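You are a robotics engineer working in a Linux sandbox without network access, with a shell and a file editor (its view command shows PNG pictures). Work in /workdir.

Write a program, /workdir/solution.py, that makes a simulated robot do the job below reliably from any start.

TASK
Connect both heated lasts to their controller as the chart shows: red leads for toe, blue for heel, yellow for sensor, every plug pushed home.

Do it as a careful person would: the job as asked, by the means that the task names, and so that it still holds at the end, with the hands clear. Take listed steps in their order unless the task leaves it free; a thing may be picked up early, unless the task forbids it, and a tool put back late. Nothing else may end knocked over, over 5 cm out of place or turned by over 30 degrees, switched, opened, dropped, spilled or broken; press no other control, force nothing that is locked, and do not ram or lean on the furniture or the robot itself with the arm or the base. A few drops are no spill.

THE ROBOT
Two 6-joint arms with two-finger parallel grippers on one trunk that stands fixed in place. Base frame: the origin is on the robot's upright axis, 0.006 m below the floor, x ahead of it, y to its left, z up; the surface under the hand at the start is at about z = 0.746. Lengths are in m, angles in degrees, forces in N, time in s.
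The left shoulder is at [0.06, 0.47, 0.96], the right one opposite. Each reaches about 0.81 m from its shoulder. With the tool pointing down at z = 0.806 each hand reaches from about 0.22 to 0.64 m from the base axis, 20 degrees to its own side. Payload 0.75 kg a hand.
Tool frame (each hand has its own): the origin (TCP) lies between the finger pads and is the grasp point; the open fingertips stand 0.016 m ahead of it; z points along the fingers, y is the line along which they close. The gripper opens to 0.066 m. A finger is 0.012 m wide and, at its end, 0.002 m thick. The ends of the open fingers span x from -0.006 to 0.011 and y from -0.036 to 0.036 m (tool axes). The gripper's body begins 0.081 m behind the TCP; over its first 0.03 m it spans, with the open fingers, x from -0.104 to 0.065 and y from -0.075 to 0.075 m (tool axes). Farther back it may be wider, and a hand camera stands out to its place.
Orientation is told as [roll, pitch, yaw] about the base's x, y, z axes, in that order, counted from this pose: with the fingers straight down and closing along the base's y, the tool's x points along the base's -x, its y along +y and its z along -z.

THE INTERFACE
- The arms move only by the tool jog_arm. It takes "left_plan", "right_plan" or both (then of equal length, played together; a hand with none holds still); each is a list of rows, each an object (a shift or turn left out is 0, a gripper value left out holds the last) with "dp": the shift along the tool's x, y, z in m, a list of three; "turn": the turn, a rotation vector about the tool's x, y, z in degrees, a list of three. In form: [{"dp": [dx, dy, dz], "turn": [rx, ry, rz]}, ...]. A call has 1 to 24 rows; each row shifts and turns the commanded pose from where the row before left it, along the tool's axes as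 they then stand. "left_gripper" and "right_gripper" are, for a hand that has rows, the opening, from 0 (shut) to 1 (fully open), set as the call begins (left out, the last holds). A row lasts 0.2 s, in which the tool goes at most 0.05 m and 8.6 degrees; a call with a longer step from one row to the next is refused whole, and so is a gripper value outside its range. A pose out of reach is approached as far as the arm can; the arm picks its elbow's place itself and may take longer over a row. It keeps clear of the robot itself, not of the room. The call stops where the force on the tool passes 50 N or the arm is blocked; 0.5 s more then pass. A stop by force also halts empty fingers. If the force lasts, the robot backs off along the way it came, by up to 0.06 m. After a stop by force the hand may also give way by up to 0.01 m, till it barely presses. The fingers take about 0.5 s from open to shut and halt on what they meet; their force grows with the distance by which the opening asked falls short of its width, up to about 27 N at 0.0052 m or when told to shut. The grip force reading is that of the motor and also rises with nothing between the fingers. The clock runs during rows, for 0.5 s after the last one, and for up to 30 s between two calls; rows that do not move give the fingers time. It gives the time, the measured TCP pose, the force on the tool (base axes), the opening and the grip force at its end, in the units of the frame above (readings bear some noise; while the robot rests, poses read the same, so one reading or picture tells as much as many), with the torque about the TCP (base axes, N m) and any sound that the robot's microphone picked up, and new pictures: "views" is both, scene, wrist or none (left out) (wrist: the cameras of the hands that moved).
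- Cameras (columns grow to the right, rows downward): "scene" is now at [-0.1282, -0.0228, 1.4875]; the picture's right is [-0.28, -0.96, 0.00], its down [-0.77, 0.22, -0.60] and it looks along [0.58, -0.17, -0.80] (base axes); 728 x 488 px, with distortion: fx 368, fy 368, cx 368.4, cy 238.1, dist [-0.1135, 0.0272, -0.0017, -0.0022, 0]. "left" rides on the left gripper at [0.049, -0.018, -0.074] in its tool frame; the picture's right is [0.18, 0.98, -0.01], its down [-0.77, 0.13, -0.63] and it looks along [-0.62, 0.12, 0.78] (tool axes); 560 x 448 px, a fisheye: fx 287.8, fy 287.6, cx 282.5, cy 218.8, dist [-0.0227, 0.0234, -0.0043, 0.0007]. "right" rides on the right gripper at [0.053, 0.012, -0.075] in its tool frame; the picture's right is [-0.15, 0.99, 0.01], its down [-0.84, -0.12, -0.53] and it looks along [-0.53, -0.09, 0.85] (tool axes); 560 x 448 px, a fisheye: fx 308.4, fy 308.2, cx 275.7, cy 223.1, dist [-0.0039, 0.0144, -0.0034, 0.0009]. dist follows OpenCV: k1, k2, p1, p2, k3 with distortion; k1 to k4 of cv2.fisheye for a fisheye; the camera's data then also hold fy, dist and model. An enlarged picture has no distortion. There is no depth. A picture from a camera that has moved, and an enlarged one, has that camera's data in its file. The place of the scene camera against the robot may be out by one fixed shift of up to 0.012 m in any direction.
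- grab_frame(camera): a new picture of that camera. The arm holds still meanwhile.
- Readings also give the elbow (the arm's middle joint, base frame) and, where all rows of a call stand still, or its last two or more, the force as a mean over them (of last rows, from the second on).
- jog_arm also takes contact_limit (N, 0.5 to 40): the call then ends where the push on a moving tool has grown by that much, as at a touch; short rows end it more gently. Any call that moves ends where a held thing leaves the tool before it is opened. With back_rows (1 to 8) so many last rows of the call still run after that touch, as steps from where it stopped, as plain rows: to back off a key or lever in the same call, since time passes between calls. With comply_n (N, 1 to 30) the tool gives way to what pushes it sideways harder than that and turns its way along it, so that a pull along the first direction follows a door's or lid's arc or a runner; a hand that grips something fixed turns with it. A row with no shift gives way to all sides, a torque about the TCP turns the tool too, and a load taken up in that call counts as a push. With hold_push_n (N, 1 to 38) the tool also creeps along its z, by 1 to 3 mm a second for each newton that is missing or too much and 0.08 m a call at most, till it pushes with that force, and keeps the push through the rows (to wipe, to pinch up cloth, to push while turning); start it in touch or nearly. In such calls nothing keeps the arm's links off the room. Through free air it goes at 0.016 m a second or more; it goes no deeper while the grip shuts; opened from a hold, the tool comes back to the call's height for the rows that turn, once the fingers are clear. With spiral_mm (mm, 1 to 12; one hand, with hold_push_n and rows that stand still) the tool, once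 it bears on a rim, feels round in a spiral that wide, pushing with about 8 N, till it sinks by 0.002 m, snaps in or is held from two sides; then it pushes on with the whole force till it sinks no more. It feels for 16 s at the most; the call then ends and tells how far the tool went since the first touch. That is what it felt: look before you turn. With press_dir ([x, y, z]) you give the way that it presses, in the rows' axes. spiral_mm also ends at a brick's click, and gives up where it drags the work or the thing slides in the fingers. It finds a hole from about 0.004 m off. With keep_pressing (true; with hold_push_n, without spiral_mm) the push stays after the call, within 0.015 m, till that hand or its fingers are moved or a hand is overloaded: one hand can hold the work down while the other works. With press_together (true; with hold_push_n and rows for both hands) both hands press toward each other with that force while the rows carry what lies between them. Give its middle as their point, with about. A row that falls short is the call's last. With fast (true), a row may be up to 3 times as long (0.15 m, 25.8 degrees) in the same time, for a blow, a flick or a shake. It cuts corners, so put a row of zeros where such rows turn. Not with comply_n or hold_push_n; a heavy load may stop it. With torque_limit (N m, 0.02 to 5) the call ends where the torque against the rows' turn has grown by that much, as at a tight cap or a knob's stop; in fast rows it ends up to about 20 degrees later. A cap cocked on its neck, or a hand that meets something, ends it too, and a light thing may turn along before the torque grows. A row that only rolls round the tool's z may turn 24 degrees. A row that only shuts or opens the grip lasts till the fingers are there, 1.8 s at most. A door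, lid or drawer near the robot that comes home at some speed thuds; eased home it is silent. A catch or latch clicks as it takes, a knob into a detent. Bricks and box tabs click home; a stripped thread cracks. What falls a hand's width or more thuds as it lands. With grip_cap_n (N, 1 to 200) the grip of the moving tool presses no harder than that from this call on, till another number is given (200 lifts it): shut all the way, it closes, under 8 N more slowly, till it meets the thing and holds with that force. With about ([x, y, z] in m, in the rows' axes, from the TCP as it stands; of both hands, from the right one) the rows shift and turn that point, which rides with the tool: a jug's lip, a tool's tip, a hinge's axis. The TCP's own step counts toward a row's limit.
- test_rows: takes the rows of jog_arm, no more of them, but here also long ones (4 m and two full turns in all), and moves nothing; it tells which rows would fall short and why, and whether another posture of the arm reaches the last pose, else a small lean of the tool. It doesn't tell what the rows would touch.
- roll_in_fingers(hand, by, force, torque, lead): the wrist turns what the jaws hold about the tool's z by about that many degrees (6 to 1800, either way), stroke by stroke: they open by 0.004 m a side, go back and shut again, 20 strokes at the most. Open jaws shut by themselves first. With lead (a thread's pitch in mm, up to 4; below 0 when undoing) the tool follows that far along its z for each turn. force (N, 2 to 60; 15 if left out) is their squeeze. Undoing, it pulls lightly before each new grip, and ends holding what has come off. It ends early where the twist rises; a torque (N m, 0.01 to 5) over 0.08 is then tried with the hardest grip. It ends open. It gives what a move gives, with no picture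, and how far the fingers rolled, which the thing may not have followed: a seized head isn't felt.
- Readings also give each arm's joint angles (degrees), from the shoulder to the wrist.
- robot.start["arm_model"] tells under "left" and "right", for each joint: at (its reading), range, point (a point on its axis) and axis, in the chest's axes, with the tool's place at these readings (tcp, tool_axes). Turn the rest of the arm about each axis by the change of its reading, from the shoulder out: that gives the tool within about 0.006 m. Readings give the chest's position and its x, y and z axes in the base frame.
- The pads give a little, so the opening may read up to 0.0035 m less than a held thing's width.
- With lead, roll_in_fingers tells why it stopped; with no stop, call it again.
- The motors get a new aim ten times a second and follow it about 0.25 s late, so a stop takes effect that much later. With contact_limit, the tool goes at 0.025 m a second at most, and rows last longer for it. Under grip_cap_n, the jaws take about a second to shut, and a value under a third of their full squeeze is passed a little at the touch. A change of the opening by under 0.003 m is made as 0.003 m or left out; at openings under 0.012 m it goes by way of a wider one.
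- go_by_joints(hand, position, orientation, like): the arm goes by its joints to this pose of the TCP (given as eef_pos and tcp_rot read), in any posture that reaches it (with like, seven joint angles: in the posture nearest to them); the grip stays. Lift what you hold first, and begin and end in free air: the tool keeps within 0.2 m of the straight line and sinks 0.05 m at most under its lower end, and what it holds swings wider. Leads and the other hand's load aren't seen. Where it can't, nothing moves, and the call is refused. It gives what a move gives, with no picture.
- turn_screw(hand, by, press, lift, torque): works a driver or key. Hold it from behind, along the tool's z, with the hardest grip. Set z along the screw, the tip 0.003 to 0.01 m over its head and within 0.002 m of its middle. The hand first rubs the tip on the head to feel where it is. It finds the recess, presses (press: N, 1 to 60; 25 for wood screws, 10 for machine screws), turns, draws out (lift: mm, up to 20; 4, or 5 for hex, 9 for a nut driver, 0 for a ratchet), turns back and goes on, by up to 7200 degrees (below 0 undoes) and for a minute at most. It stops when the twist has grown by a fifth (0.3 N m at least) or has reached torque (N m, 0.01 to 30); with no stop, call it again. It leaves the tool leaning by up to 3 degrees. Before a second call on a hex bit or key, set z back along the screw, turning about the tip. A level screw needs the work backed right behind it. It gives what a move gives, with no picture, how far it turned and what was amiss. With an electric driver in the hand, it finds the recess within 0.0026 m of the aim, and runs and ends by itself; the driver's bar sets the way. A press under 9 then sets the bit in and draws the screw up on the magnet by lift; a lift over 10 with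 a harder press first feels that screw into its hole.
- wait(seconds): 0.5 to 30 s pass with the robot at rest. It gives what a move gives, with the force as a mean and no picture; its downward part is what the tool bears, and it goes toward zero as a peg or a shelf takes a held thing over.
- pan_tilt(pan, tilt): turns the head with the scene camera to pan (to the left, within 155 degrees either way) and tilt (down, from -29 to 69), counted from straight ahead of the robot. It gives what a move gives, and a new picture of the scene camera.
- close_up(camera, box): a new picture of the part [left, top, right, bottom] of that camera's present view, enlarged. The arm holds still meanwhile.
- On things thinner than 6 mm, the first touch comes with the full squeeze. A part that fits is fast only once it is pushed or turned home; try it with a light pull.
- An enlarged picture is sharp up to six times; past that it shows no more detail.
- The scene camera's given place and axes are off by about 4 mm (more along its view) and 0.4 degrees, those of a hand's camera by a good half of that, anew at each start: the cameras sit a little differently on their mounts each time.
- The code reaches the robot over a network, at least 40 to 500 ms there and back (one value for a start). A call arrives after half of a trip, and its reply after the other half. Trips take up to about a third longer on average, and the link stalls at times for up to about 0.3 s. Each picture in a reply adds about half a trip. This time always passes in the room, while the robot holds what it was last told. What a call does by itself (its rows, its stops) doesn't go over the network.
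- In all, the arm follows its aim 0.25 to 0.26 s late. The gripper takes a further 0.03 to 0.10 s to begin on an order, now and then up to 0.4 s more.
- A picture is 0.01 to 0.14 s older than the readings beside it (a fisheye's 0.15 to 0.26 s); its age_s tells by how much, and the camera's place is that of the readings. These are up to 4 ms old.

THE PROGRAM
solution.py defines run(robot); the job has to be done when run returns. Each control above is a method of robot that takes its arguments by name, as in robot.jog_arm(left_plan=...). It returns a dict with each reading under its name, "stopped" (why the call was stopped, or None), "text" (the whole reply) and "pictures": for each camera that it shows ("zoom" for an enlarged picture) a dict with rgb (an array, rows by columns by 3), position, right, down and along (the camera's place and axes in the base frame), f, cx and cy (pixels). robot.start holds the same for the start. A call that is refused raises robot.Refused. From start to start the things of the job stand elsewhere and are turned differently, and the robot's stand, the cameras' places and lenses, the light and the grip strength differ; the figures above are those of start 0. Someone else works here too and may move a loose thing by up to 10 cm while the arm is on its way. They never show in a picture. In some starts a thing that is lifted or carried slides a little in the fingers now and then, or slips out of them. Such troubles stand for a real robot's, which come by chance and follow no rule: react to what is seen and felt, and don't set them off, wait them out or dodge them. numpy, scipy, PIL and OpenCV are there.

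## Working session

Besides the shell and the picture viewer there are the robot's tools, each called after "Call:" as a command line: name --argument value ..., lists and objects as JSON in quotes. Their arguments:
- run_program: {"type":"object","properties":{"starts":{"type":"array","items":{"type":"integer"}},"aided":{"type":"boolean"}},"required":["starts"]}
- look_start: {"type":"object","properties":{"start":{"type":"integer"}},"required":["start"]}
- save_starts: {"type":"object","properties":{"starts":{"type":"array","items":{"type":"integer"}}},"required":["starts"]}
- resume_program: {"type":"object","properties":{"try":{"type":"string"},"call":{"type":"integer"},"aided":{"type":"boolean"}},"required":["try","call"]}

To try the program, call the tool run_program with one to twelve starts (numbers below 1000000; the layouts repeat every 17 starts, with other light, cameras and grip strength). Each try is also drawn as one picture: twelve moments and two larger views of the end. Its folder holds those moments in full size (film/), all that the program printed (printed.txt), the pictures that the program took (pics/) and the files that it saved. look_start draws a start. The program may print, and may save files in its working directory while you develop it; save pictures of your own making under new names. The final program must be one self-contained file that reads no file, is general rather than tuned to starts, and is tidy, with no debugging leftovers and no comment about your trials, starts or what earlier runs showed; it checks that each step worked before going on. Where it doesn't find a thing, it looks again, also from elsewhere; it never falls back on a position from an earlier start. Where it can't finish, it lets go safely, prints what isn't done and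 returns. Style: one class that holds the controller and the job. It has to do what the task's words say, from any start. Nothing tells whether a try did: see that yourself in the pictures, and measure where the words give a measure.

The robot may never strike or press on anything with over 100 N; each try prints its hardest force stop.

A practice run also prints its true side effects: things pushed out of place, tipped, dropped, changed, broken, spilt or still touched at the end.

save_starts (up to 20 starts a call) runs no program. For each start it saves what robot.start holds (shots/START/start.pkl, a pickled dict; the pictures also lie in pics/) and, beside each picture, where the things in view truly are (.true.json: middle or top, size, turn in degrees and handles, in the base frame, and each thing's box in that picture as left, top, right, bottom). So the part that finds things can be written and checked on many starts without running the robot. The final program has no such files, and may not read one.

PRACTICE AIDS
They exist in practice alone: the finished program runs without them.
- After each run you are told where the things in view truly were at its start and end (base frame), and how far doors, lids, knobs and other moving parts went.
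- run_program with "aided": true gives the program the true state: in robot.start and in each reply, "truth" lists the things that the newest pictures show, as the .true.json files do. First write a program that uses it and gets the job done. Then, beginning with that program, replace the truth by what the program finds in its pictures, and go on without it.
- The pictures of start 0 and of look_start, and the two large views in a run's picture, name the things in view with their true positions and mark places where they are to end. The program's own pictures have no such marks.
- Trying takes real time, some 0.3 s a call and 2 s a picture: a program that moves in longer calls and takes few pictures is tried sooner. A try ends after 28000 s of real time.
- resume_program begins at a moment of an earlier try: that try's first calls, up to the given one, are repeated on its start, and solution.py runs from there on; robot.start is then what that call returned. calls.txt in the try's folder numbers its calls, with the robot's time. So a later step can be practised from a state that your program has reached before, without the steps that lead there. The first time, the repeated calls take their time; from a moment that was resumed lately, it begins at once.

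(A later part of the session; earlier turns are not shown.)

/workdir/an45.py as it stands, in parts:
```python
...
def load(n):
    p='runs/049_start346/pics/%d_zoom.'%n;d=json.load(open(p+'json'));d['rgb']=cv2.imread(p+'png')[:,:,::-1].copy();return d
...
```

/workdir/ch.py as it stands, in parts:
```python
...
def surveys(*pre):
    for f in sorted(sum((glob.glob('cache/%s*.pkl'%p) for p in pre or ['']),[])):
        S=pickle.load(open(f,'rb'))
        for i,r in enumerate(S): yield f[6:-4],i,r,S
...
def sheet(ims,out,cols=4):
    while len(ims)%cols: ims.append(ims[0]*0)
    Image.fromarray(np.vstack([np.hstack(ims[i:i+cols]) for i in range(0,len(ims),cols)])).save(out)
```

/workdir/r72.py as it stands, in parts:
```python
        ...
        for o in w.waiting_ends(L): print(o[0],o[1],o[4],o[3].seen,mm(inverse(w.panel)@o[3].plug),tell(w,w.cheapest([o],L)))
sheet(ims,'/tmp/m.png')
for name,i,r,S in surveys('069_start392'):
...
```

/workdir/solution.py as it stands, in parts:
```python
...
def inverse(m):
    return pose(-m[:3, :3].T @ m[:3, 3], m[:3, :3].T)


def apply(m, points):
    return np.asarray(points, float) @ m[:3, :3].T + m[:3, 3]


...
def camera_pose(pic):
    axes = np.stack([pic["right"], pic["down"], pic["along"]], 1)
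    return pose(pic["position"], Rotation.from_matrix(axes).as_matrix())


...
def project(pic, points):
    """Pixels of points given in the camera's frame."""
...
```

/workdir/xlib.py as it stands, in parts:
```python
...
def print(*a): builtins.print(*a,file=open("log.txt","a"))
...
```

Call:
run_program --starts '[412,413,414,415,416,417,418,419,420,421,422,423]'

```text
start 412: the program ran to its end; ended at 960 s after 425 calls; force stops 0; side effects: none; picture: runs/075_start412/film.png
truly, at the start (base frame, m): red lead middle [0.36, 0.077, 0.734]; red plug middle [0.457, 0.203, 0.738], turned -104.0 degrees; red plug middle [0.374, -0.082, 0.738], turned -137.0 degrees; blue lead middle [0.48, 0.101, 0.734]; blue plug middle [0.546, 0.262, 0.738], turned -124.0 degrees; blue plug middle [0.436, -0.068, 0.738], turned -108.0 degrees; yellow lead middle [0.577, 0.011, 0.734]; yellow plug middle [0.579, 0.176, 0.738], turned -63.0 degrees; yellow plug middle [0.516, -0.154, 0.738], turned -57.0 degrees; red lead middle [0.406, -0.396, 0.734]; red plug middle [0.519, -0.302, 0.738], turned -134.0 degrees; red plug middle [0.401, -0.557, 0.738], turned -105.0 degrees; blue lead middle [0.356, -0.357, 0.736]; blue plug middle [0.486, -0.253, 0.738], turned -171.0 degrees; blue plug middle [0.296, -0.512, 0.738], turned 146.0 degrees; yellow lead middle [0.353, -0.409, 0.734]
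truly, at the end (base frame, m): red lead middle [0.527, 0.035, 0.764]; red plug middle [0.627, 0.111, 0.776], turned -21.0 degrees; red plug middle [0.591, -0.075, 0.775], turned -106.0 degrees; blue lead middle [0.518, -0.014, 0.762]; blue plug middle [0.618, 0.064, 0.776], turned -26.0 degrees; blue plug middle [0.582, -0.122, 0.776], turned -168.0 degrees; yellow lead middle [0.509, -0.063, 0.76]; yellow plug middle [0.611, 0.017, 0.776], turned 79.0 degrees; yellow plug middle [0.575, -0.17, 0.776], turned 179.0 degrees; red lead middle [0.464, -0.294, 0.759]; red plug middle [0.563, -0.216, 0.775], turned -3.0 degrees; red plug middle [0.527, -0.403, 0.776], turned 121.0 degrees; blue lead middle [0.456, -0.342, 0.758]; blue plug middle [0.554, -0.264, 0.776], turned 10.0 degrees; blue plug middle [0.518, -0.45, 0.776], turned 115.0 degrees; yellow lead middle [0.447, -0.385, 0.761]
All twelve plugs are home.

start 413: the program ran to its end; ended at 853 s after 441 calls; force stops 0; side effects: none; picture: runs/075_start413/film.png
truly, at the start (base frame, m): red lead middle [0.438, 0.083, 0.74]; red plug middle [0.466, 0.252, 0.742], turned -165.0 degrees; red plug middle [0.442, -0.09, 0.742], turned -2.0 degrees; blue lead middle [0.396, 0.211, 0.74]; blue plug middle [0.258, 0.304, 0.742], turned -96.0 degrees; blue plug middle [0.482, 0.065, 0.742], turned -72.0 degrees; yellow lead middle [0.505, 0.08, 0.738]; yellow plug middle [0.494, 0.255, 0.742], turned -15.0 degrees; yellow plug middle [0.523, -0.086, 0.742], turned -145.0 degrees; red lead middle [0.537, -0.294, 0.738]; red plug middle [0.516, -0.122, 0.742], turned -74.0 degrees; red plug middle [0.571, -0.464, 0.742], turned 130.0 degrees; blue lead middle [0.407, -0.223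, 0.738]; blue plug middle [0.341, -0.063, 0.742], turned -14.0 degrees; blue plug middle [0.5, -0.367, 0.742], turned -75.0 degrees; yellow lead middle [0.493, -0.302, 0.739]
truly, at the end (base frame, m): red lead middle [0.431, 0.118, 0.765]; red plug middle [0.494, 0.226, 0.777], turned 46.0 degrees; red plug middle [0.528, 0.033, 0.777], turned -138.0 degrees; blue lead middle [0.44, 0.07, 0.761]; blue plug middle [0.503, 0.181, 0.777], turned 22.0 degrees; blue plug middle [0.534, -0.012, 0.777], turned 101.0 degrees; yellow lead middle [0.449, 0.032, 0.763]; yellow plug middle [0.512, 0.137, 0.777], turned -8.0 degrees; yellow plug middle [0.545, -0.056, 0.777], turned -103.0 degrees; red lead middle [0.495, -0.226, 0.763]; red plug middle [0.55, -0.102, 0.777], turned -80.0 degrees; red plug middle [0.581, -0.295, 0.777], turned -93.0 degrees; blue lead middle [0.492, -0.254, 0.765]; blue plug middle [0.557, -0.146, 0.777], turned 62.0 degrees; blue plug middle [0.588, -0.34, 0.777], turned -82.0 degrees; yellow lead middle [0.504, -0.288, 0.76]
All twelve plugs are home.

start 414: the program ran to its end; ended at 916 s after 463 calls; force stops 0; side effects: none; picture: runs/075_start414/film.png
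truly, at the start (base frame, m): red lead middle [0.426, 0.154, 0.743]; red plug middle [0.376, 0.314, 0.744], turned -103.0 degrees; red plug middle [0.375, 0.024, 0.745], turned -151.0 degrees; blue lead middle [0.428, 0.153, 0.741]; blue plug middle [0.464, 0.321, 0.744], turned -74.0 degrees; blue plug middle [0.401, -0.019, 0.745], turned -100.0 degrees; yellow lead middle [0.491, 0.091, 0.741]; yellow plug middle [0.455, 0.259, 0.744], turned 134.0 degrees; yellow plug middle [0.468, -0.077, 0.744], turned -141.0 degrees; red lead middle [0.354, -0.238, 0.741]; red plug middle [0.413, -0.08, 0.744], turned -93.0 degrees; red plug middle [0.382, -0.396, 0.744], turned -98.0 degrees; blue lead middle [0.446, -0.33, 0.741]; blue plug middle [0.437, -0.161, 0.745], turned -51.0 degrees; blue plug middle [0.421, -0.502, 0.744], turned -166.0 degrees; yellow lead middle [0.321, -0.361, 0.741]
truly, at the end (base frame, m): red lead middle [0.456, 0.131, 0.767]; red plug middle [0.554, 0.21, 0.78], turned -83.0 degrees; red plug middle [0.518, 0.019, 0.78], turned 164.0 degrees; blue lead middle [0.449, 0.083, 0.764]; blue plug middle [0.545, 0.165, 0.78], turned -34.0 degrees; blue plug middle [0.51, -0.027, 0.78], turned 85.0 degrees; yellow lead middle [0.44, 0.036, 0.762]; yellow plug middle [0.538, 0.119, 0.78], turned -41.0 degrees; yellow plug middle [0.504, -0.072, 0.78], turned 82.0 degrees; red lead middle [0.412, -0.215, 0.774]; red plug middle [0.494, -0.117, 0.78], turned -49.0 degrees; red plug middle [0.458, -0.308, 0.78], turned 98.0 degrees; blue lead middle [0.43, -0.277, 0.791]; blue plug middle [0.485, -0.164, 0.781], turned -93.0 degrees; blue plug middle [0.449, -0.354, 0.782], turned 5.0 degrees; yellow lead middle [0.378, -0.293, 0.769]
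All twelve plugs are home.

start 415: the program ran to its end; ended at 972 s after 482 calls; force stops 0; side effects: none; picture: runs/075_start415/film.png
truly, at the start (base frame, m): red lead middle [0.228, 0.238, 0.742]; red plug middle [0.247, 0.408, 0.746], turned -96.0 degrees; red plug middle [0.19, 0.07, 0.746], turned -142.0 degrees; blue lead middle [0.415, 0.373, 0.743]; blue plug middle [0.404, 0.532, 0.746], turned -14.0 degrees; blue plug middle [0.385, 0.206, 0.746], turned -109.0 degrees; yellow lead middle [0.396, 0.232, 0.742]; yellow plug middle [0.357, 0.402, 0.746], turned -17.0 degrees; yellow plug middle [0.396, 0.057, 0.746], turned -108.0 degrees; red lead middle [0.373, -0.068, 0.743]; red plug middle [0.331, 0.099, 0.746], turned -93.0 degrees; red plug middle [0.414, -0.23, 0.746], turned -98.0 degrees; blue lead middle [0.308, -0.072, 0.742]; blue plug middle [0.265, 0.097, 0.746], turned -58.0 degrees; blue plug middle [0.354, -0.24, 0.746], turned -93.0 degrees; yellow lead middle [0.295, -0.186, 0.742]
truly, at the end (base frame, m): red lead middle [0.357, 0.283, 0.766]; red plug middle [0.43, 0.385, 0.78], turned 38.0 degrees; red plug middle [0.44, 0.186, 0.781], turned 121.0 degrees; blue lead middle [0.361, 0.236, 0.765]; blue plug middle [0.432, 0.34, 0.78], turned 6.0 degrees; blue plug middle [0.442, 0.142, 0.781], turned -96.0 degrees; yellow lead middle [0.36, 0.194, 0.764]; yellow plug middle [0.437, 0.295, 0.781], turned 63.0 degrees; yellow plug middle [0.445, 0.098, 0.78], turned 159.0 degrees; red lead middle [0.37, -0.05, 0.765]; red plug middle [0.445, 0.053, 0.781], turned -164.0 degrees; red plug middle [0.452, -0.144, 0.78], turned -162.0 degrees; blue lead middle [0.371, -0.093, 0.766]; blue plug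 middle [0.447, 0.009, 0.781], turned 4.0 degrees; blue plug middle [0.454, -0.189, 0.78], turned 144.0 degrees; yellow lead middle [0.372, -0.138, 0.769]
All twelve plugs are home.

start 416: the program ran to its end; ended at 859 s after 404 calls; force stops 0; side effects: none; picture: runs/075_start416/film.png
truly, at the start (base frame, m): red lead middle [0.289, 0.282, 0.736]; red plug middle [0.291, 0.452, 0.74], turned -109.0 degrees; red plug middle [0.29, 0.113, 0.74], turned -85.0 degrees; blue lead middle [0.35, 0.193, 0.738]; blue plug middle [0.35, 0.357, 0.74], turned -119.0 degrees; blue plug middle [0.433, 0.045, 0.74], turned 103.0 degrees; yellow lead middle [0.348, 0.269, 0.736]; yellow plug middle [0.398, 0.439, 0.74], turned -71.0 degrees; yellow plug middle [0.327, 0.093, 0.74], turned -106.0 degrees; red lead middle [0.304, -0.182, 0.736]; red plug middle [0.257, -0.033, 0.74], turned -13.0 degrees; red plug middle [0.259, -0.338, 0.74], turned -171.0 degrees; blue lead middle [0.438, -0.223, 0.736]; blue plug middle [0.426, -0.049, 0.74], turned -70.0 degrees; blue plug middle [0.461, -0.397, 0.74], turned -154.0 degrees; yellow lead middle [0.38, -0.281, 0.736]
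truly, at the end (base frame, m): red lead middle [0.405, 0.218, 0.764]; red plug middle [0.488, 0.312, 0.777], turned 73.0 degrees; red plug middle [0.489, 0.122, 0.777], turned -178.0 degrees; blue lead middle [0.407, 0.169, 0.759]; blue plug middle [0.488, 0.265, 0.777], turned 102.0 degrees; blue plug middle [0.488, 0.074, 0.777], turned 159.0 degrees; yellow lead middle [0.405, 0.122, 0.761]; yellow plug middle [0.49, 0.217, 0.777], turned 14.0 degrees; yellow plug middle [0.49, 0.026, 0.777], turned 165.0 degrees; red lead middle [0.408, -0.125, 0.762]; red plug middle [0.488, -0.022, 0.777], turned 14.0 degrees; red plug middle [0.488, -0.212, 0.777], turned 77.0 degrees; blue lead middle [0.407, -0.169, 0.759]; blue plug middle [0.488, -0.069, 0.777], turned 12.0 degrees; blue plug middle [0.488, -0.26, 0.777], turned 141.0 degrees; yellow lead middle [0.405, -0.212, 0.762]
All twelve plugs are home.

start 417: the program ran to its end; ended at 979 s after 417 calls; force stops 0; side effects: none; picture: runs/075_start417/film.png
truly, at the start (base frame, m): red lead middle [0.361, 0.229, 0.754]; red plug middle [0.399, 0.391, 0.756], turned 164.0 degrees; red plug middle [0.342, 0.062, 0.756], turned -17.0 degrees; blue lead middle [0.518, 0.159, 0.751]; blue plug middle [0.516, 0.331, 0.754], turned -65.0 degrees; blue plug middle [0.517, -0.015, 0.754], turned -112.0 degrees; yellow lead middle [0.355, 0.181, 0.752]; yellow plug middle [0.345, 0.356, 0.755], turned -71.0 degrees; yellow plug middle [0.343, 0.006, 0.754], turned -147.0 degrees; red lead middle [0.36, -0.26, 0.752]; red plug middle [0.383, -0.091, 0.755], turned -78.0 degrees; red plug middle [0.327, -0.431, 0.754], turned -5.0 degrees; blue lead middle [0.383, -0.212, 0.757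]; blue plug middle [0.47, -0.103, 0.755], turned -160.0 degrees; blue plug middle [0.439, -0.339, 0.755], turned -44.0 degrees; yellow lead middle [0.365, -0.3, 0.753]
truly, at the end (base frame, m): red lead middle [0.45, 0.166, 0.777]; red plug middle [0.536, 0.255, 0.789], turned 26.0 degrees; red plug middle [0.523, 0.059, 0.789], turned 149.0 degrees; blue lead middle [0.448, 0.119, 0.774]; blue plug middle [0.534, 0.211, 0.789], turned 42.0 degrees; blue plug middle [0.522, 0.014, 0.789], turned 104.0 degrees; yellow lead middle [0.445, 0.074, 0.776]; yellow plug middle [0.533, 0.166, 0.789], turned 46.0 degrees; yellow plug middle [0.521, -0.031, 0.789], turned 91.0 degrees; red lead middle [0.431, -0.166, 0.774]; red plug middle [0.516, -0.076, 0.789], turned 13.0 degrees; red plug middle [0.502, -0.272, 0.789], turned 173.0 degrees; blue lead middle [0.427, -0.217, 0.772]; blue plug middle [0.512, -0.12, 0.789], turned 13.0 degrees; blue plug middle [0.499, -0.317, 0.789], turned 129.0 degrees; yellow lead middle [0.422, -0.258, 0.774]
All twelve plugs are home.

start 418: the program ran to its end; ended at 968 s after 433 calls; force stops 0; side effects: none; picture: runs/075_start418/film.png
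truly, at the start (base frame, m): red lead middle [0.31, 0.189, 0.748]; red plug middle [0.249, 0.352, 0.752], turned -43.0 degrees; red plug middle [0.389, 0.033, 0.752], turned -66.0 degrees; blue lead middle [0.33, 0.295, 0.748]; blue plug middle [0.327, 0.468, 0.752], turned -87.0 degrees; blue plug middle [0.366, 0.125, 0.752], turned -94.0 degrees; yellow lead middle [0.423, 0.303, 0.749]; yellow plug middle [0.376, 0.466, 0.752], turned 77.0 degrees; yellow plug middle [0.493, 0.143, 0.752], turned -121.0 degrees; red lead middle [0.496, -0.216, 0.75]; red plug middle [0.521, -0.045, 0.752], turned 41.0 degrees; red plug middle [0.515, -0.388, 0.752], turned -75.0 degrees; blue lead middle [0.494, -0.207, 0.749]; blue plug middle [0.474, -0.04, 0.752], turned -73.0 degrees; blue plug middle [0.557, -0.35, 0.752], turned -29.0 degrees; yellow lead middle [0.316, -0.245, 0.748]
truly, at the end (base frame, m): red lead middle [0.414, 0.231, 0.773]; red plug middle [0.484, 0.336, 0.789], turned 47.0 degrees; red plug middle [0.507, 0.147, 0.789], turned 175.0 degrees; blue lead middle [0.42, 0.186, 0.771]; blue plug middle [0.489, 0.289, 0.789], turned 26.0 degrees; blue plug middle [0.513, 0.1, 0.788], turned -152.0 degrees; yellow lead middle [0.428, 0.144, 0.771]; yellow plug middle [0.498, 0.242, 0.789], turned 15.0 degrees; yellow plug middle [0.52, 0.053, 0.789], turned 168.0 degrees; red lead middle [0.461, -0.105, 0.772]; red plug middle [0.524, 0.005, 0.788], turned 28.0 degrees; red plug middle [0.547, -0.185, 0.789], turned -152.0 degrees; blue lead middle [0.464, -0.15, 0.77]; blue plug middle [0.53, -0.042, 0.789], turned 16.0 degrees; blue plug middle [0.552, -0.231, 0.789], turned 151.0 degrees; yellow lead middle [0.466, -0.197, 0.774]
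All twelve plugs are home.

start 419: the program ran to its end; ended at 808 s after 391 calls; force stops 0; side effects: none; picture: runs/075_start419/film.png
truly, at the start (base frame, m): red lead middle [0.291, 0.169, 0.741]; red plug middle [0.263, 0.335, 0.745], turned -38.0 degrees; red plug middle [0.234, 0.013, 0.745], turned -130.0 degrees; blue lead middle [0.4, 0.224, 0.742]; blue plug middle [0.409, 0.391, 0.745], turned -91.0 degrees; blue plug middle [0.454, 0.066, 0.745], turned -122.0 degrees; yellow lead middle [0.361, 0.221, 0.741]; yellow plug middle [0.369, 0.398, 0.745], turned -72.0 degrees; yellow plug middle [0.343, 0.044, 0.745], turned -139.0 degrees; red lead middle [0.295, -0.263, 0.741]; red plug middle [0.268, -0.094, 0.745], turned -59.0 degrees; red plug middle [0.269, -0.432, 0.745], turned 161.0 degrees; blue lead middle [0.44, -0.297, 0.742]; blue plug middle [0.466, -0.139, 0.746], turned -137.0 degrees; blue plug middle [0.45, -0.469, 0.745], turned -153.0 degrees; yellow lead middle [0.399, -0.177, 0.741]
truly, at the end (base frame, m): red lead middle [0.387, 0.203, 0.769]; red plug middle [0.462, 0.305, 0.782], turned 59.0 degrees; red plug middle [0.477, 0.114, 0.782], turned -139.0 degrees; blue lead middle [0.392, 0.154, 0.765]; blue plug middle [0.465, 0.258, 0.782], turned 22.0 degrees; blue plug middle [0.48, 0.067, 0.782], turned 166.0 degrees; yellow lead middle [0.394, 0.109, 0.767]; yellow plug middle [0.471, 0.211, 0.782], turned 66.0 degrees; yellow plug middle [0.486, 0.02, 0.782], turned 158.0 degrees; red lead middle [0.414, -0.133, 0.769]; red plug middle [0.488, -0.027, 0.782], turned 61.0 degrees; red plug middle [0.503, -0.219, 0.782], turned 12.0 degrees; blue lead middle [0.423, -0.168, 0.764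]; blue plug middle [0.491, -0.074, 0.782], turned 33.0 degrees; blue plug middle [0.506, -0.266, 0.782], turned 145.0 degrees; yellow lead middle [0.421, -0.224, 0.768]
All twelve plugs are home.

start 420: the program ran to its end; ended at 888 s after 449 calls; force stops 0; side effects: none; picture: runs/075_start420/film.png
truly, at the start (base frame, m): red lead middle [0.302, 0.15, 0.73]; red plug middle [0.388, 0.289, 0.738], turned -135.0 degrees; red plug middle [0.3, -0.011, 0.738], turned 75.0 degrees; blue lead middle [0.5, 0.134, 0.736]; blue plug middle [0.604, 0.272, 0.738], turned 173.0 degrees; blue plug middle [0.421, -0.019, 0.738], turned 32.0 degrees; yellow lead middle [0.517, 0.181, 0.734]; yellow plug middle [0.559, 0.35, 0.738], turned -142.0 degrees; yellow plug middle [0.498, 0.009, 0.738], turned -105.0 degrees; red lead middle [0.364, -0.293, 0.734]; red plug middle [0.422, -0.13, 0.738], turned -95.0 degrees; red plug middle [0.297, -0.452, 0.738], turned -133.0 degrees; blue lead middle [0.335, -0.215, 0.734]; blue plug middle [0.401, -0.053, 0.738], turned -58.0 degrees; blue plug middle [0.283, -0.381, 0.738], turned -135.0 degrees; yellow lead middle [0.442, -0.336, 0.734]
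truly, at the end (base frame, m): red lead middle [0.502, 0.138, 0.76]; red plug middle [0.602, 0.206, 0.774], turned -49.0 degrees; red plug middle [0.554, 0.018, 0.774], turned 171.0 degrees; blue lead middle [0.487, 0.086, 0.762]; blue plug middle [0.591, 0.161, 0.774], turned -19.0 degrees; blue plug middle [0.543, -0.027, 0.774], turned 76.0 degrees; yellow lead middle [0.477, 0.041, 0.756]; yellow plug middle [0.581, 0.116, 0.774], turned -31.0 degrees; yellow plug middle [0.533, -0.072, 0.774], turned 77.0 degrees; red lead middle [0.416, -0.192, 0.761]; red plug middle [0.52, -0.116, 0.774], turned 96.0 degrees; red plug middle [0.471, -0.304, 0.774], turned 123.0 degrees; blue lead middle [0.405, -0.233, 0.763]; blue plug middle [0.508, -0.161, 0.774], turned 3.0 degrees; blue plug middle [0.459, -0.349, 0.774], turned 81.0 degrees; yellow lead middle [0.393, -0.282, 0.759]
All twelve plugs are home.

start 421: the program ran to its end; ended at 954 s after 422 calls; force stops 0; side effects: none; picture: runs/075_start421/film.png
truly, at the start (base frame, m): red lead middle [0.367, 0.243, 0.752]; red plug middle [0.336, 0.384, 0.756], turned -64.0 degrees; red plug middle [0.283, 0.103, 0.756], turned -119.0 degrees; blue lead middle [0.499, 0.338, 0.752]; blue plug middle [0.519, 0.503, 0.756], turned -113.0 degrees; blue plug middle [0.521, 0.17, 0.756], turned -140.0 degrees; yellow lead middle [0.42, 0.253, 0.752]; yellow plug middle [0.444, 0.428, 0.756], turned -165.0 degrees; yellow plug middle [0.42, 0.079, 0.756], turned -94.0 degrees; red lead middle [0.386, -0.129, 0.752]; red plug middle [0.455, 0.028, 0.756], turned -108.0 degrees; red plug middle [0.333, -0.295, 0.756], turned -109.0 degrees; blue lead middle [0.395, -0.276, 0.752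]; blue plug middle [0.439, -0.111, 0.756], turned -64.0 degrees; blue plug middle [0.408, -0.445, 0.756], turned -120.0 degrees; yellow lead middle [0.318, -0.173, 0.752]
truly, at the end (base frame, m): red lead middle [0.46, 0.235, 0.778]; red plug middle [0.547, 0.331, 0.793], turned -94.0 degrees; red plug middle [0.529, 0.139, 0.793], turned -165.0 degrees; blue lead middle [0.454, 0.196, 0.774]; blue plug middle [0.542, 0.284, 0.793], turned 25.0 degrees; blue plug middle [0.525, 0.092, 0.793], turned 150.0 degrees; yellow lead middle [0.448, 0.144, 0.776]; yellow plug middle [0.54, 0.236, 0.793], turned 4.0 degrees; yellow plug middle [0.523, 0.045, 0.793], turned 116.0 degrees; red lead middle [0.426, -0.088, 0.778]; red plug middle [0.516, -0.002, 0.793], turned 83.0 degrees; red plug middle [0.498, -0.193, 0.793], turned -169.0 degrees; blue lead middle [0.422, -0.137, 0.776]; blue plug middle [0.512, -0.048, 0.793], turned -95.0 degrees; blue plug middle [0.494, -0.24, 0.793], turned -139.0 degrees; yellow lead middle [0.416, -0.184, 0.78]
All twelve plugs are home.

start 422: the program ran to its end; ended at 804 s after 407 calls; force stops 0; side effects: none; picture: runs/075_start422/film.png
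truly, at the start (base frame, m): red lead middle [0.354, 0.196, 0.737]; red plug middle [0.405, 0.363, 0.741], turned -94.0 degrees; red plug middle [0.311, 0.027, 0.741], turned -105.0 degrees; blue lead middle [0.479, 0.157, 0.739]; blue plug middle [0.52, 0.319, 0.742], turned -122.0 degrees; blue plug middle [0.513, -0.009, 0.741], turned -109.0 degrees; yellow lead middle [0.47, 0.296, 0.737]; yellow plug middle [0.427, 0.466, 0.741], turned -78.0 degrees; yellow plug middle [0.513, 0.129, 0.741], turned -133.0 degrees; red lead middle [0.352, -0.191, 0.741]; red plug middle [0.302, -0.03, 0.741], turned -77.0 degrees; red plug middle [0.325, -0.355, 0.741], turned -120.0 degrees; blue lead middle [0.481, -0.245, 0.737]; blue plug middle [0.458, -0.073, 0.741], turned -49.0 degrees; blue plug middle [0.485, -0.42, 0.741], turned -104.0 degrees; yellow lead middle [0.362, -0.242, 0.737]
truly, at the end (base frame, m): red lead middle [0.457, 0.212, 0.766]; red plug middle [0.538, 0.311, 0.777], turned 84.0 degrees; red plug middle [0.541, 0.116, 0.776], turned 122.0 degrees; blue lead middle [0.459, 0.167, 0.762]; blue plug middle [0.538, 0.266, 0.776], turned 45.0 degrees; blue plug middle [0.541, 0.07, 0.776], turned 145.0 degrees; yellow lead middle [0.459, 0.123, 0.764]; yellow plug middle [0.541, 0.22, 0.776], turned 31.0 degrees; yellow plug middle [0.544, 0.025, 0.776], turned 166.0 degrees; red lead middle [0.462, -0.12, 0.766]; red plug middle [0.543, -0.021, 0.777], turned 81.0 degrees; red plug middle [0.545, -0.216, 0.777], turned 152.0 degrees; blue lead middle [0.463, -0.164, 0.761]; blue plug middle [0.543, -0.066, 0.776], turned 19.0 degrees; blue plug middle [0.544, -0.262, 0.776], turned 136.0 degrees; yellow lead middle [0.465, -0.208, 0.763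]
All twelve plugs are home.

start 423: the program ran to its end; ended at 956 s after 467 calls; force stops 0; side effects: none; picture: runs/075_start423/film.png
truly, at the start (base frame, m): red lead middle [0.228, 0.037, 0.753]; red plug middle [0.196, 0.198, 0.757], turned -90.0 degrees; red plug middle [0.321, -0.099, 0.757], turned -48.0 degrees; blue lead middle [0.446, 0.163, 0.753]; blue plug middle [0.359, 0.311, 0.757], turned -39.0 degrees; blue plug middle [0.47, -0.004, 0.757], turned -88.0 degrees; yellow lead middle [0.415, -0.009, 0.753]; yellow plug middle [0.408, 0.168, 0.757], turned -21.0 degrees; yellow plug middle [0.476, -0.166, 0.757], turned -82.0 degrees; red lead middle [0.415, -0.291, 0.753]; red plug middle [0.353, -0.127, 0.757], turned -88.0 degrees; red plug middle [0.471, -0.455, 0.757], turned -70.0 degrees; blue lead middle [0.528, -0.359, 0.753]; blue plug middle [0.452, -0.204, 0.757], turned -41.0 degrees; blue plug middle [0.563, -0.53, 0.757], turned -89.0 degrees; yellow lead middle [0.358, -0.376, 0.753]
truly, at the end (base frame, m): red lead middle [0.395, 0.091, 0.789]; red plug middle [0.45, 0.193, 0.794], turned 72.0 degrees; red plug middle [0.499, 0.009, 0.795], turned -75.0 degrees; blue lead middle [0.431, 0.03, 0.787]; blue plug middle [0.461, 0.146, 0.794], turned 30.0 degrees; blue plug middle [0.51, -0.038, 0.794], turned -178.0 degrees; yellow lead middle [0.418, -0.01, 0.78]; yellow plug middle [0.477, 0.101, 0.794], turned 56.0 degrees; yellow plug middle [0.525, -0.083, 0.794], turned -97.0 degrees; red lead middle [0.48, -0.241, 0.778]; red plug middle [0.535, -0.13, 0.794], turned 53.0 degrees; red plug middle [0.583, -0.314, 0.795], turned -74.0 degrees; blue lead middle [0.493, -0.289, 0.775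]; blue plug middle [0.547, -0.176, 0.794], turned 90.0 degrees; blue plug middle [0.595, -0.36, 0.794], turned 105.0 degrees; yellow lead middle [0.504, -0.335, 0.778]
All twelve plugs are home.
```

```bash
cd /workdir; python mkcache.py 075_ && cat > endv.py <<'E'
from ch import *
ims=[]
for name,i,r,S in surveys('075_'):
    if i<len(S)-1: continue
    w=r['w'];v,u=np.mgrid[-.075:.115:.001,-.38:.38:.001];P=apply(w['panel'],np.stack([-v,-u,0*u],-1));im=0;tot=0
    for f in r['files']:
        p=load(f);px=project(p,apply(inverse(camera_pose(p)),P)).astype(np.float32);wt=np.clip(np.minimum(px,np.float32(p['rgb'].shape[1::-1])-1-px).min(-1),0,60)[...,None]**4
        im=im+wt*cv2.remap(p['rgb'],px,None,cv2.INTER_LINEAR);tot=tot+wt
    im=np.ascontiguousarray((im/np.maximum(tot,1e-6)).astype(np.uint8));cv2.putText(im,name[-3:],(2,185),0,.6,(0,110,0),2);ims.append(im)
    print(name,'steps',len(S)-1,'seen in',len(w['filled']),'standoff mm',np.round([w['filled'].get(n,np.nan)*1e3 for n in range(12)],1).tolist())
sheet(ims,'/tmp/m.png',2)
E
python endv.py; cmp solution.py v/final_v33.py && echo same
```

```text
075_start412 steps 14 seen in 12 standoff mm [1.5, 1.3, 0.5, 2.0, 1.5, 1.3, 2.5, 1.8, 0.8, 1.0, 1.0, 0.5]
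075_start413 steps 16 seen in 12 standoff mm [3.0, 1.8, 1.5, 1.0, 2.5, 1.3, 1.5, 1.3, 1.0, 2.0, 1.5, 1.0]
075_start414 steps 16 seen in 12 standoff mm [1.0, 2.0, 2.3, 2.0, 1.8, 1.3, 0.8, 1.5, 1.0, 1.5, -0.2, 1.8]
075_start415 steps 18 seen in 12 standoff mm [2.3, 1.8, 1.0, 0.3, 0.0, 1.0, -0.7, 0.5, 0.3, 1.8, 1.8, 0.8]
075_start416 steps 13 seen in 12 standoff mm [2.0, 1.3, 1.8, 0.8, 1.8, 1.3, 1.8, 2.0, 1.3, 0.3, 1.5, 1.0]
075_start417 steps 14 seen in 12 standoff mm [2.0, 1.3, 0.8, 2.0, 0.8, 0.8, 0.5, 2.0, 1.3, 1.0, 1.5, 2.0]
075_start418 steps 15 seen in 12 standoff mm [1.3, 1.5, 1.0, 1.5, 2.0, 1.3, 2.5, 1.0, 0.5, 0.8, 2.3, 0.8]
075_start419 steps 13 seen in 12 standoff mm [1.3, 2.3, 1.8, 1.0, 1.5, 1.5, 0.8, 2.8, 1.0, 0.5, 2.0, 0.5]
075_start420 steps 17 seen in 12 standoff mm [1.5, 1.5, 2.0, 2.3, 0.8, 1.3, 0.8, 1.5, 0.8, 1.3, 1.0, 1.3]
075_start421 steps 14 seen in 12 standoff mm [1.0, 1.3, 1.0, 1.0, 1.3, 1.0, 0.5, 0.5, 1.0, 0.8, 1.0, 0.8]
075_start422 steps 13 seen in 12 standoff mm [1.0, 1.3, 1.0, 1.0, 1.0, 0.8, 0.5, 1.3, 0.5, 1.0, 2.5, 1.5]
075_start423 steps 17 seen in 12 standoff mm [0.8, 3.0, 1.0, 0.8, 2.5, 0.8, 0.5, 0.8, 1.3, 0.3, 0.5, 0.3]
same
```

View /tmp/m.png

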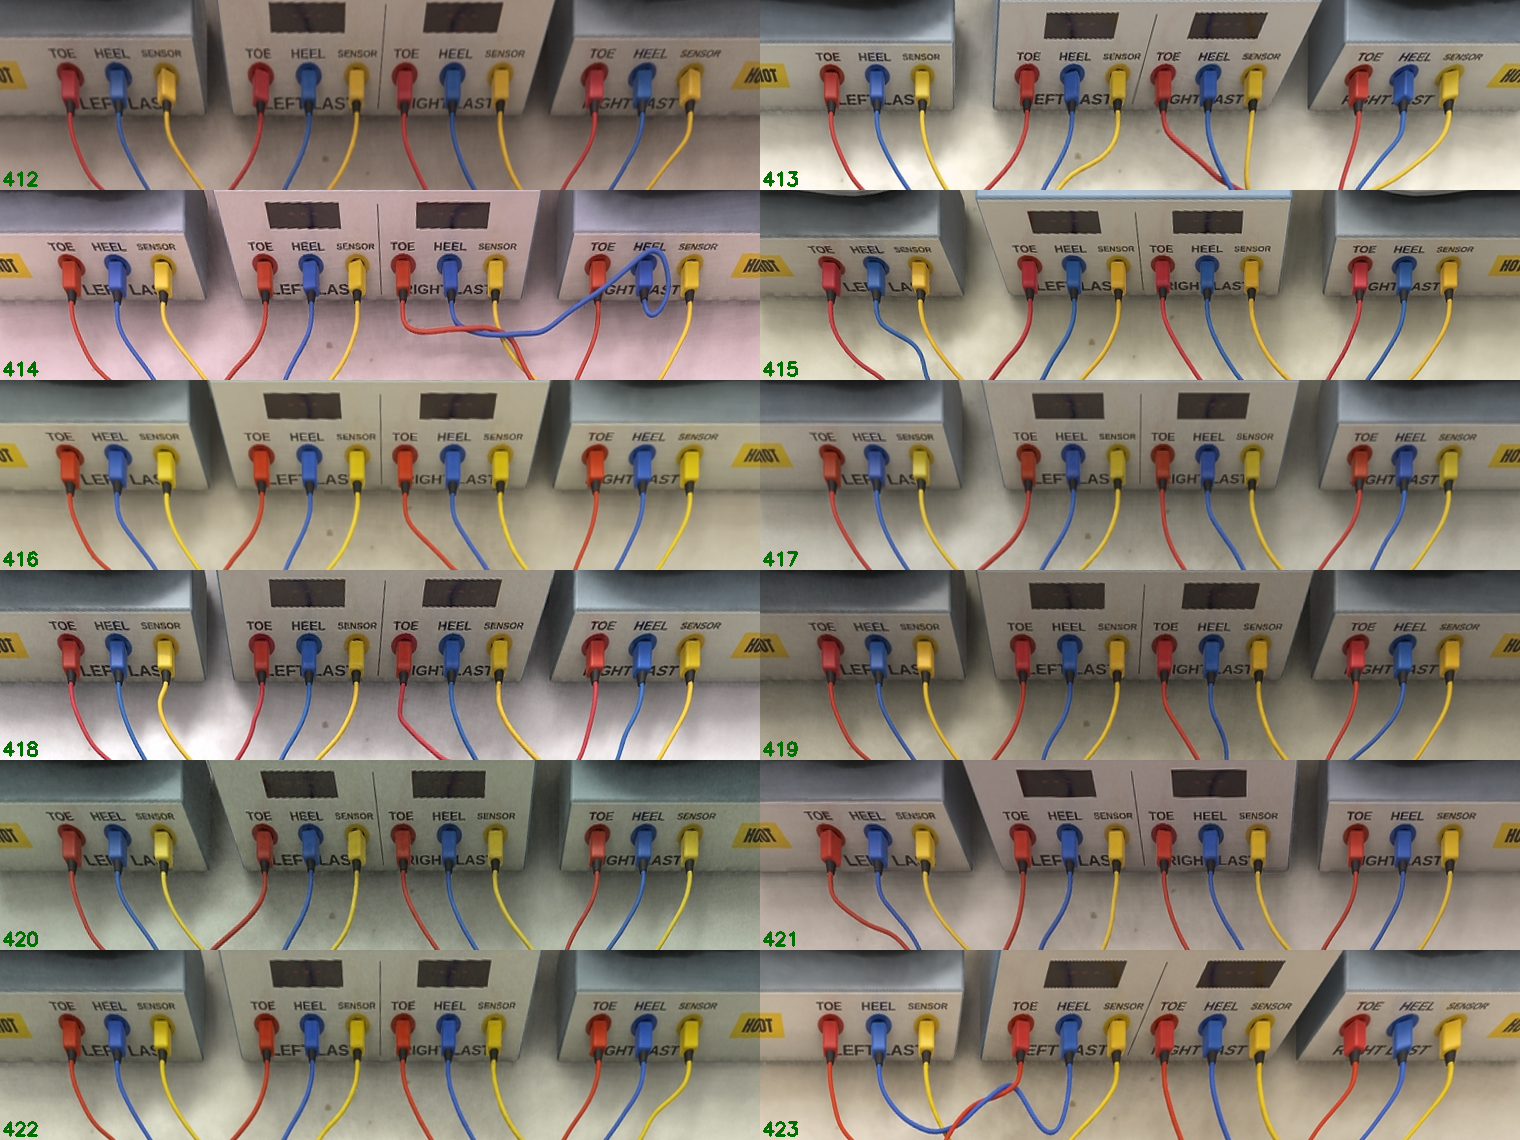

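View /workdir/runs/075_start414/film.png

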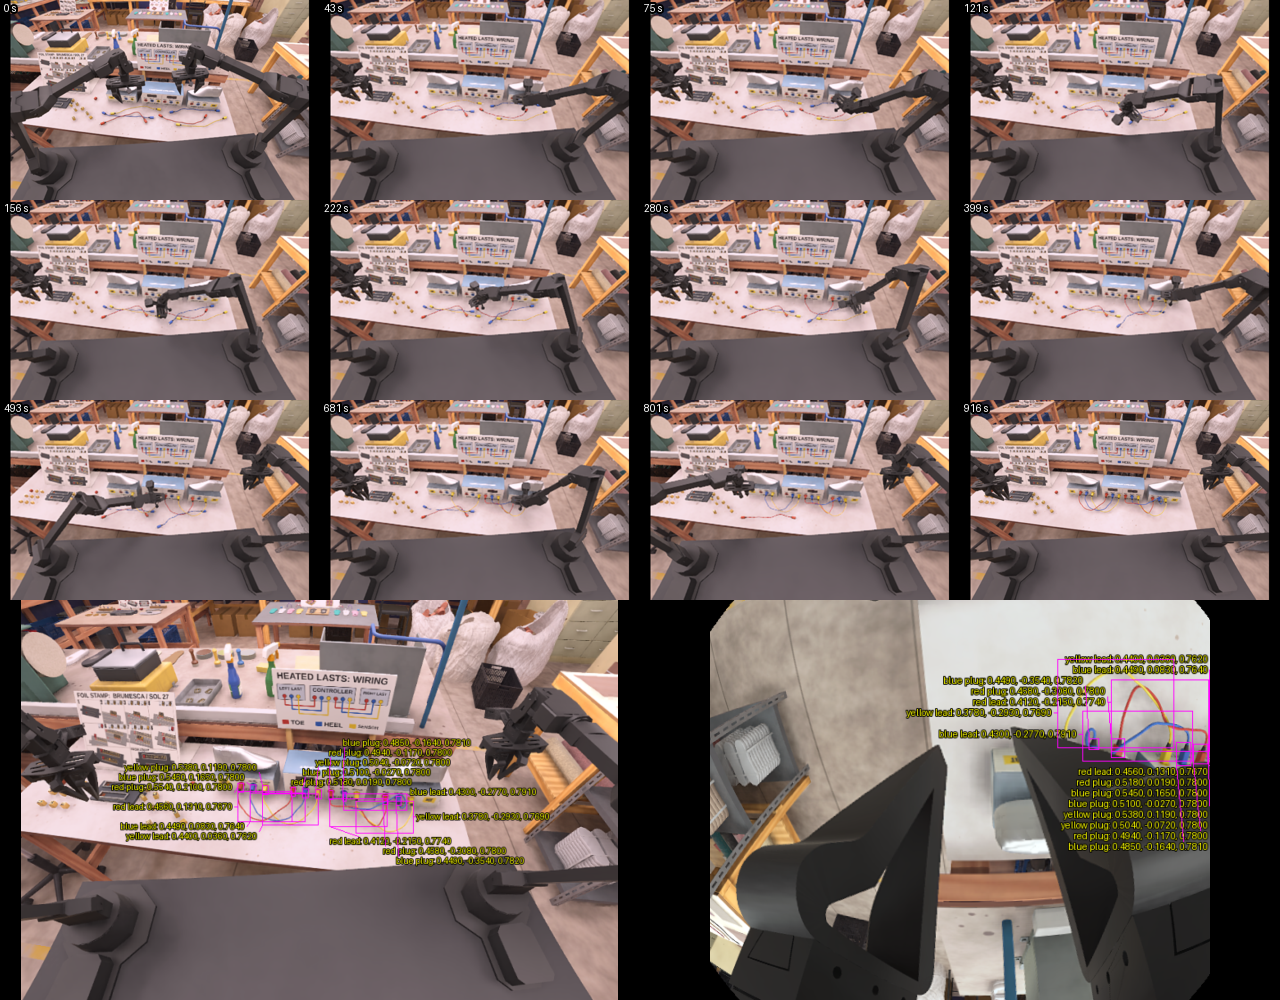

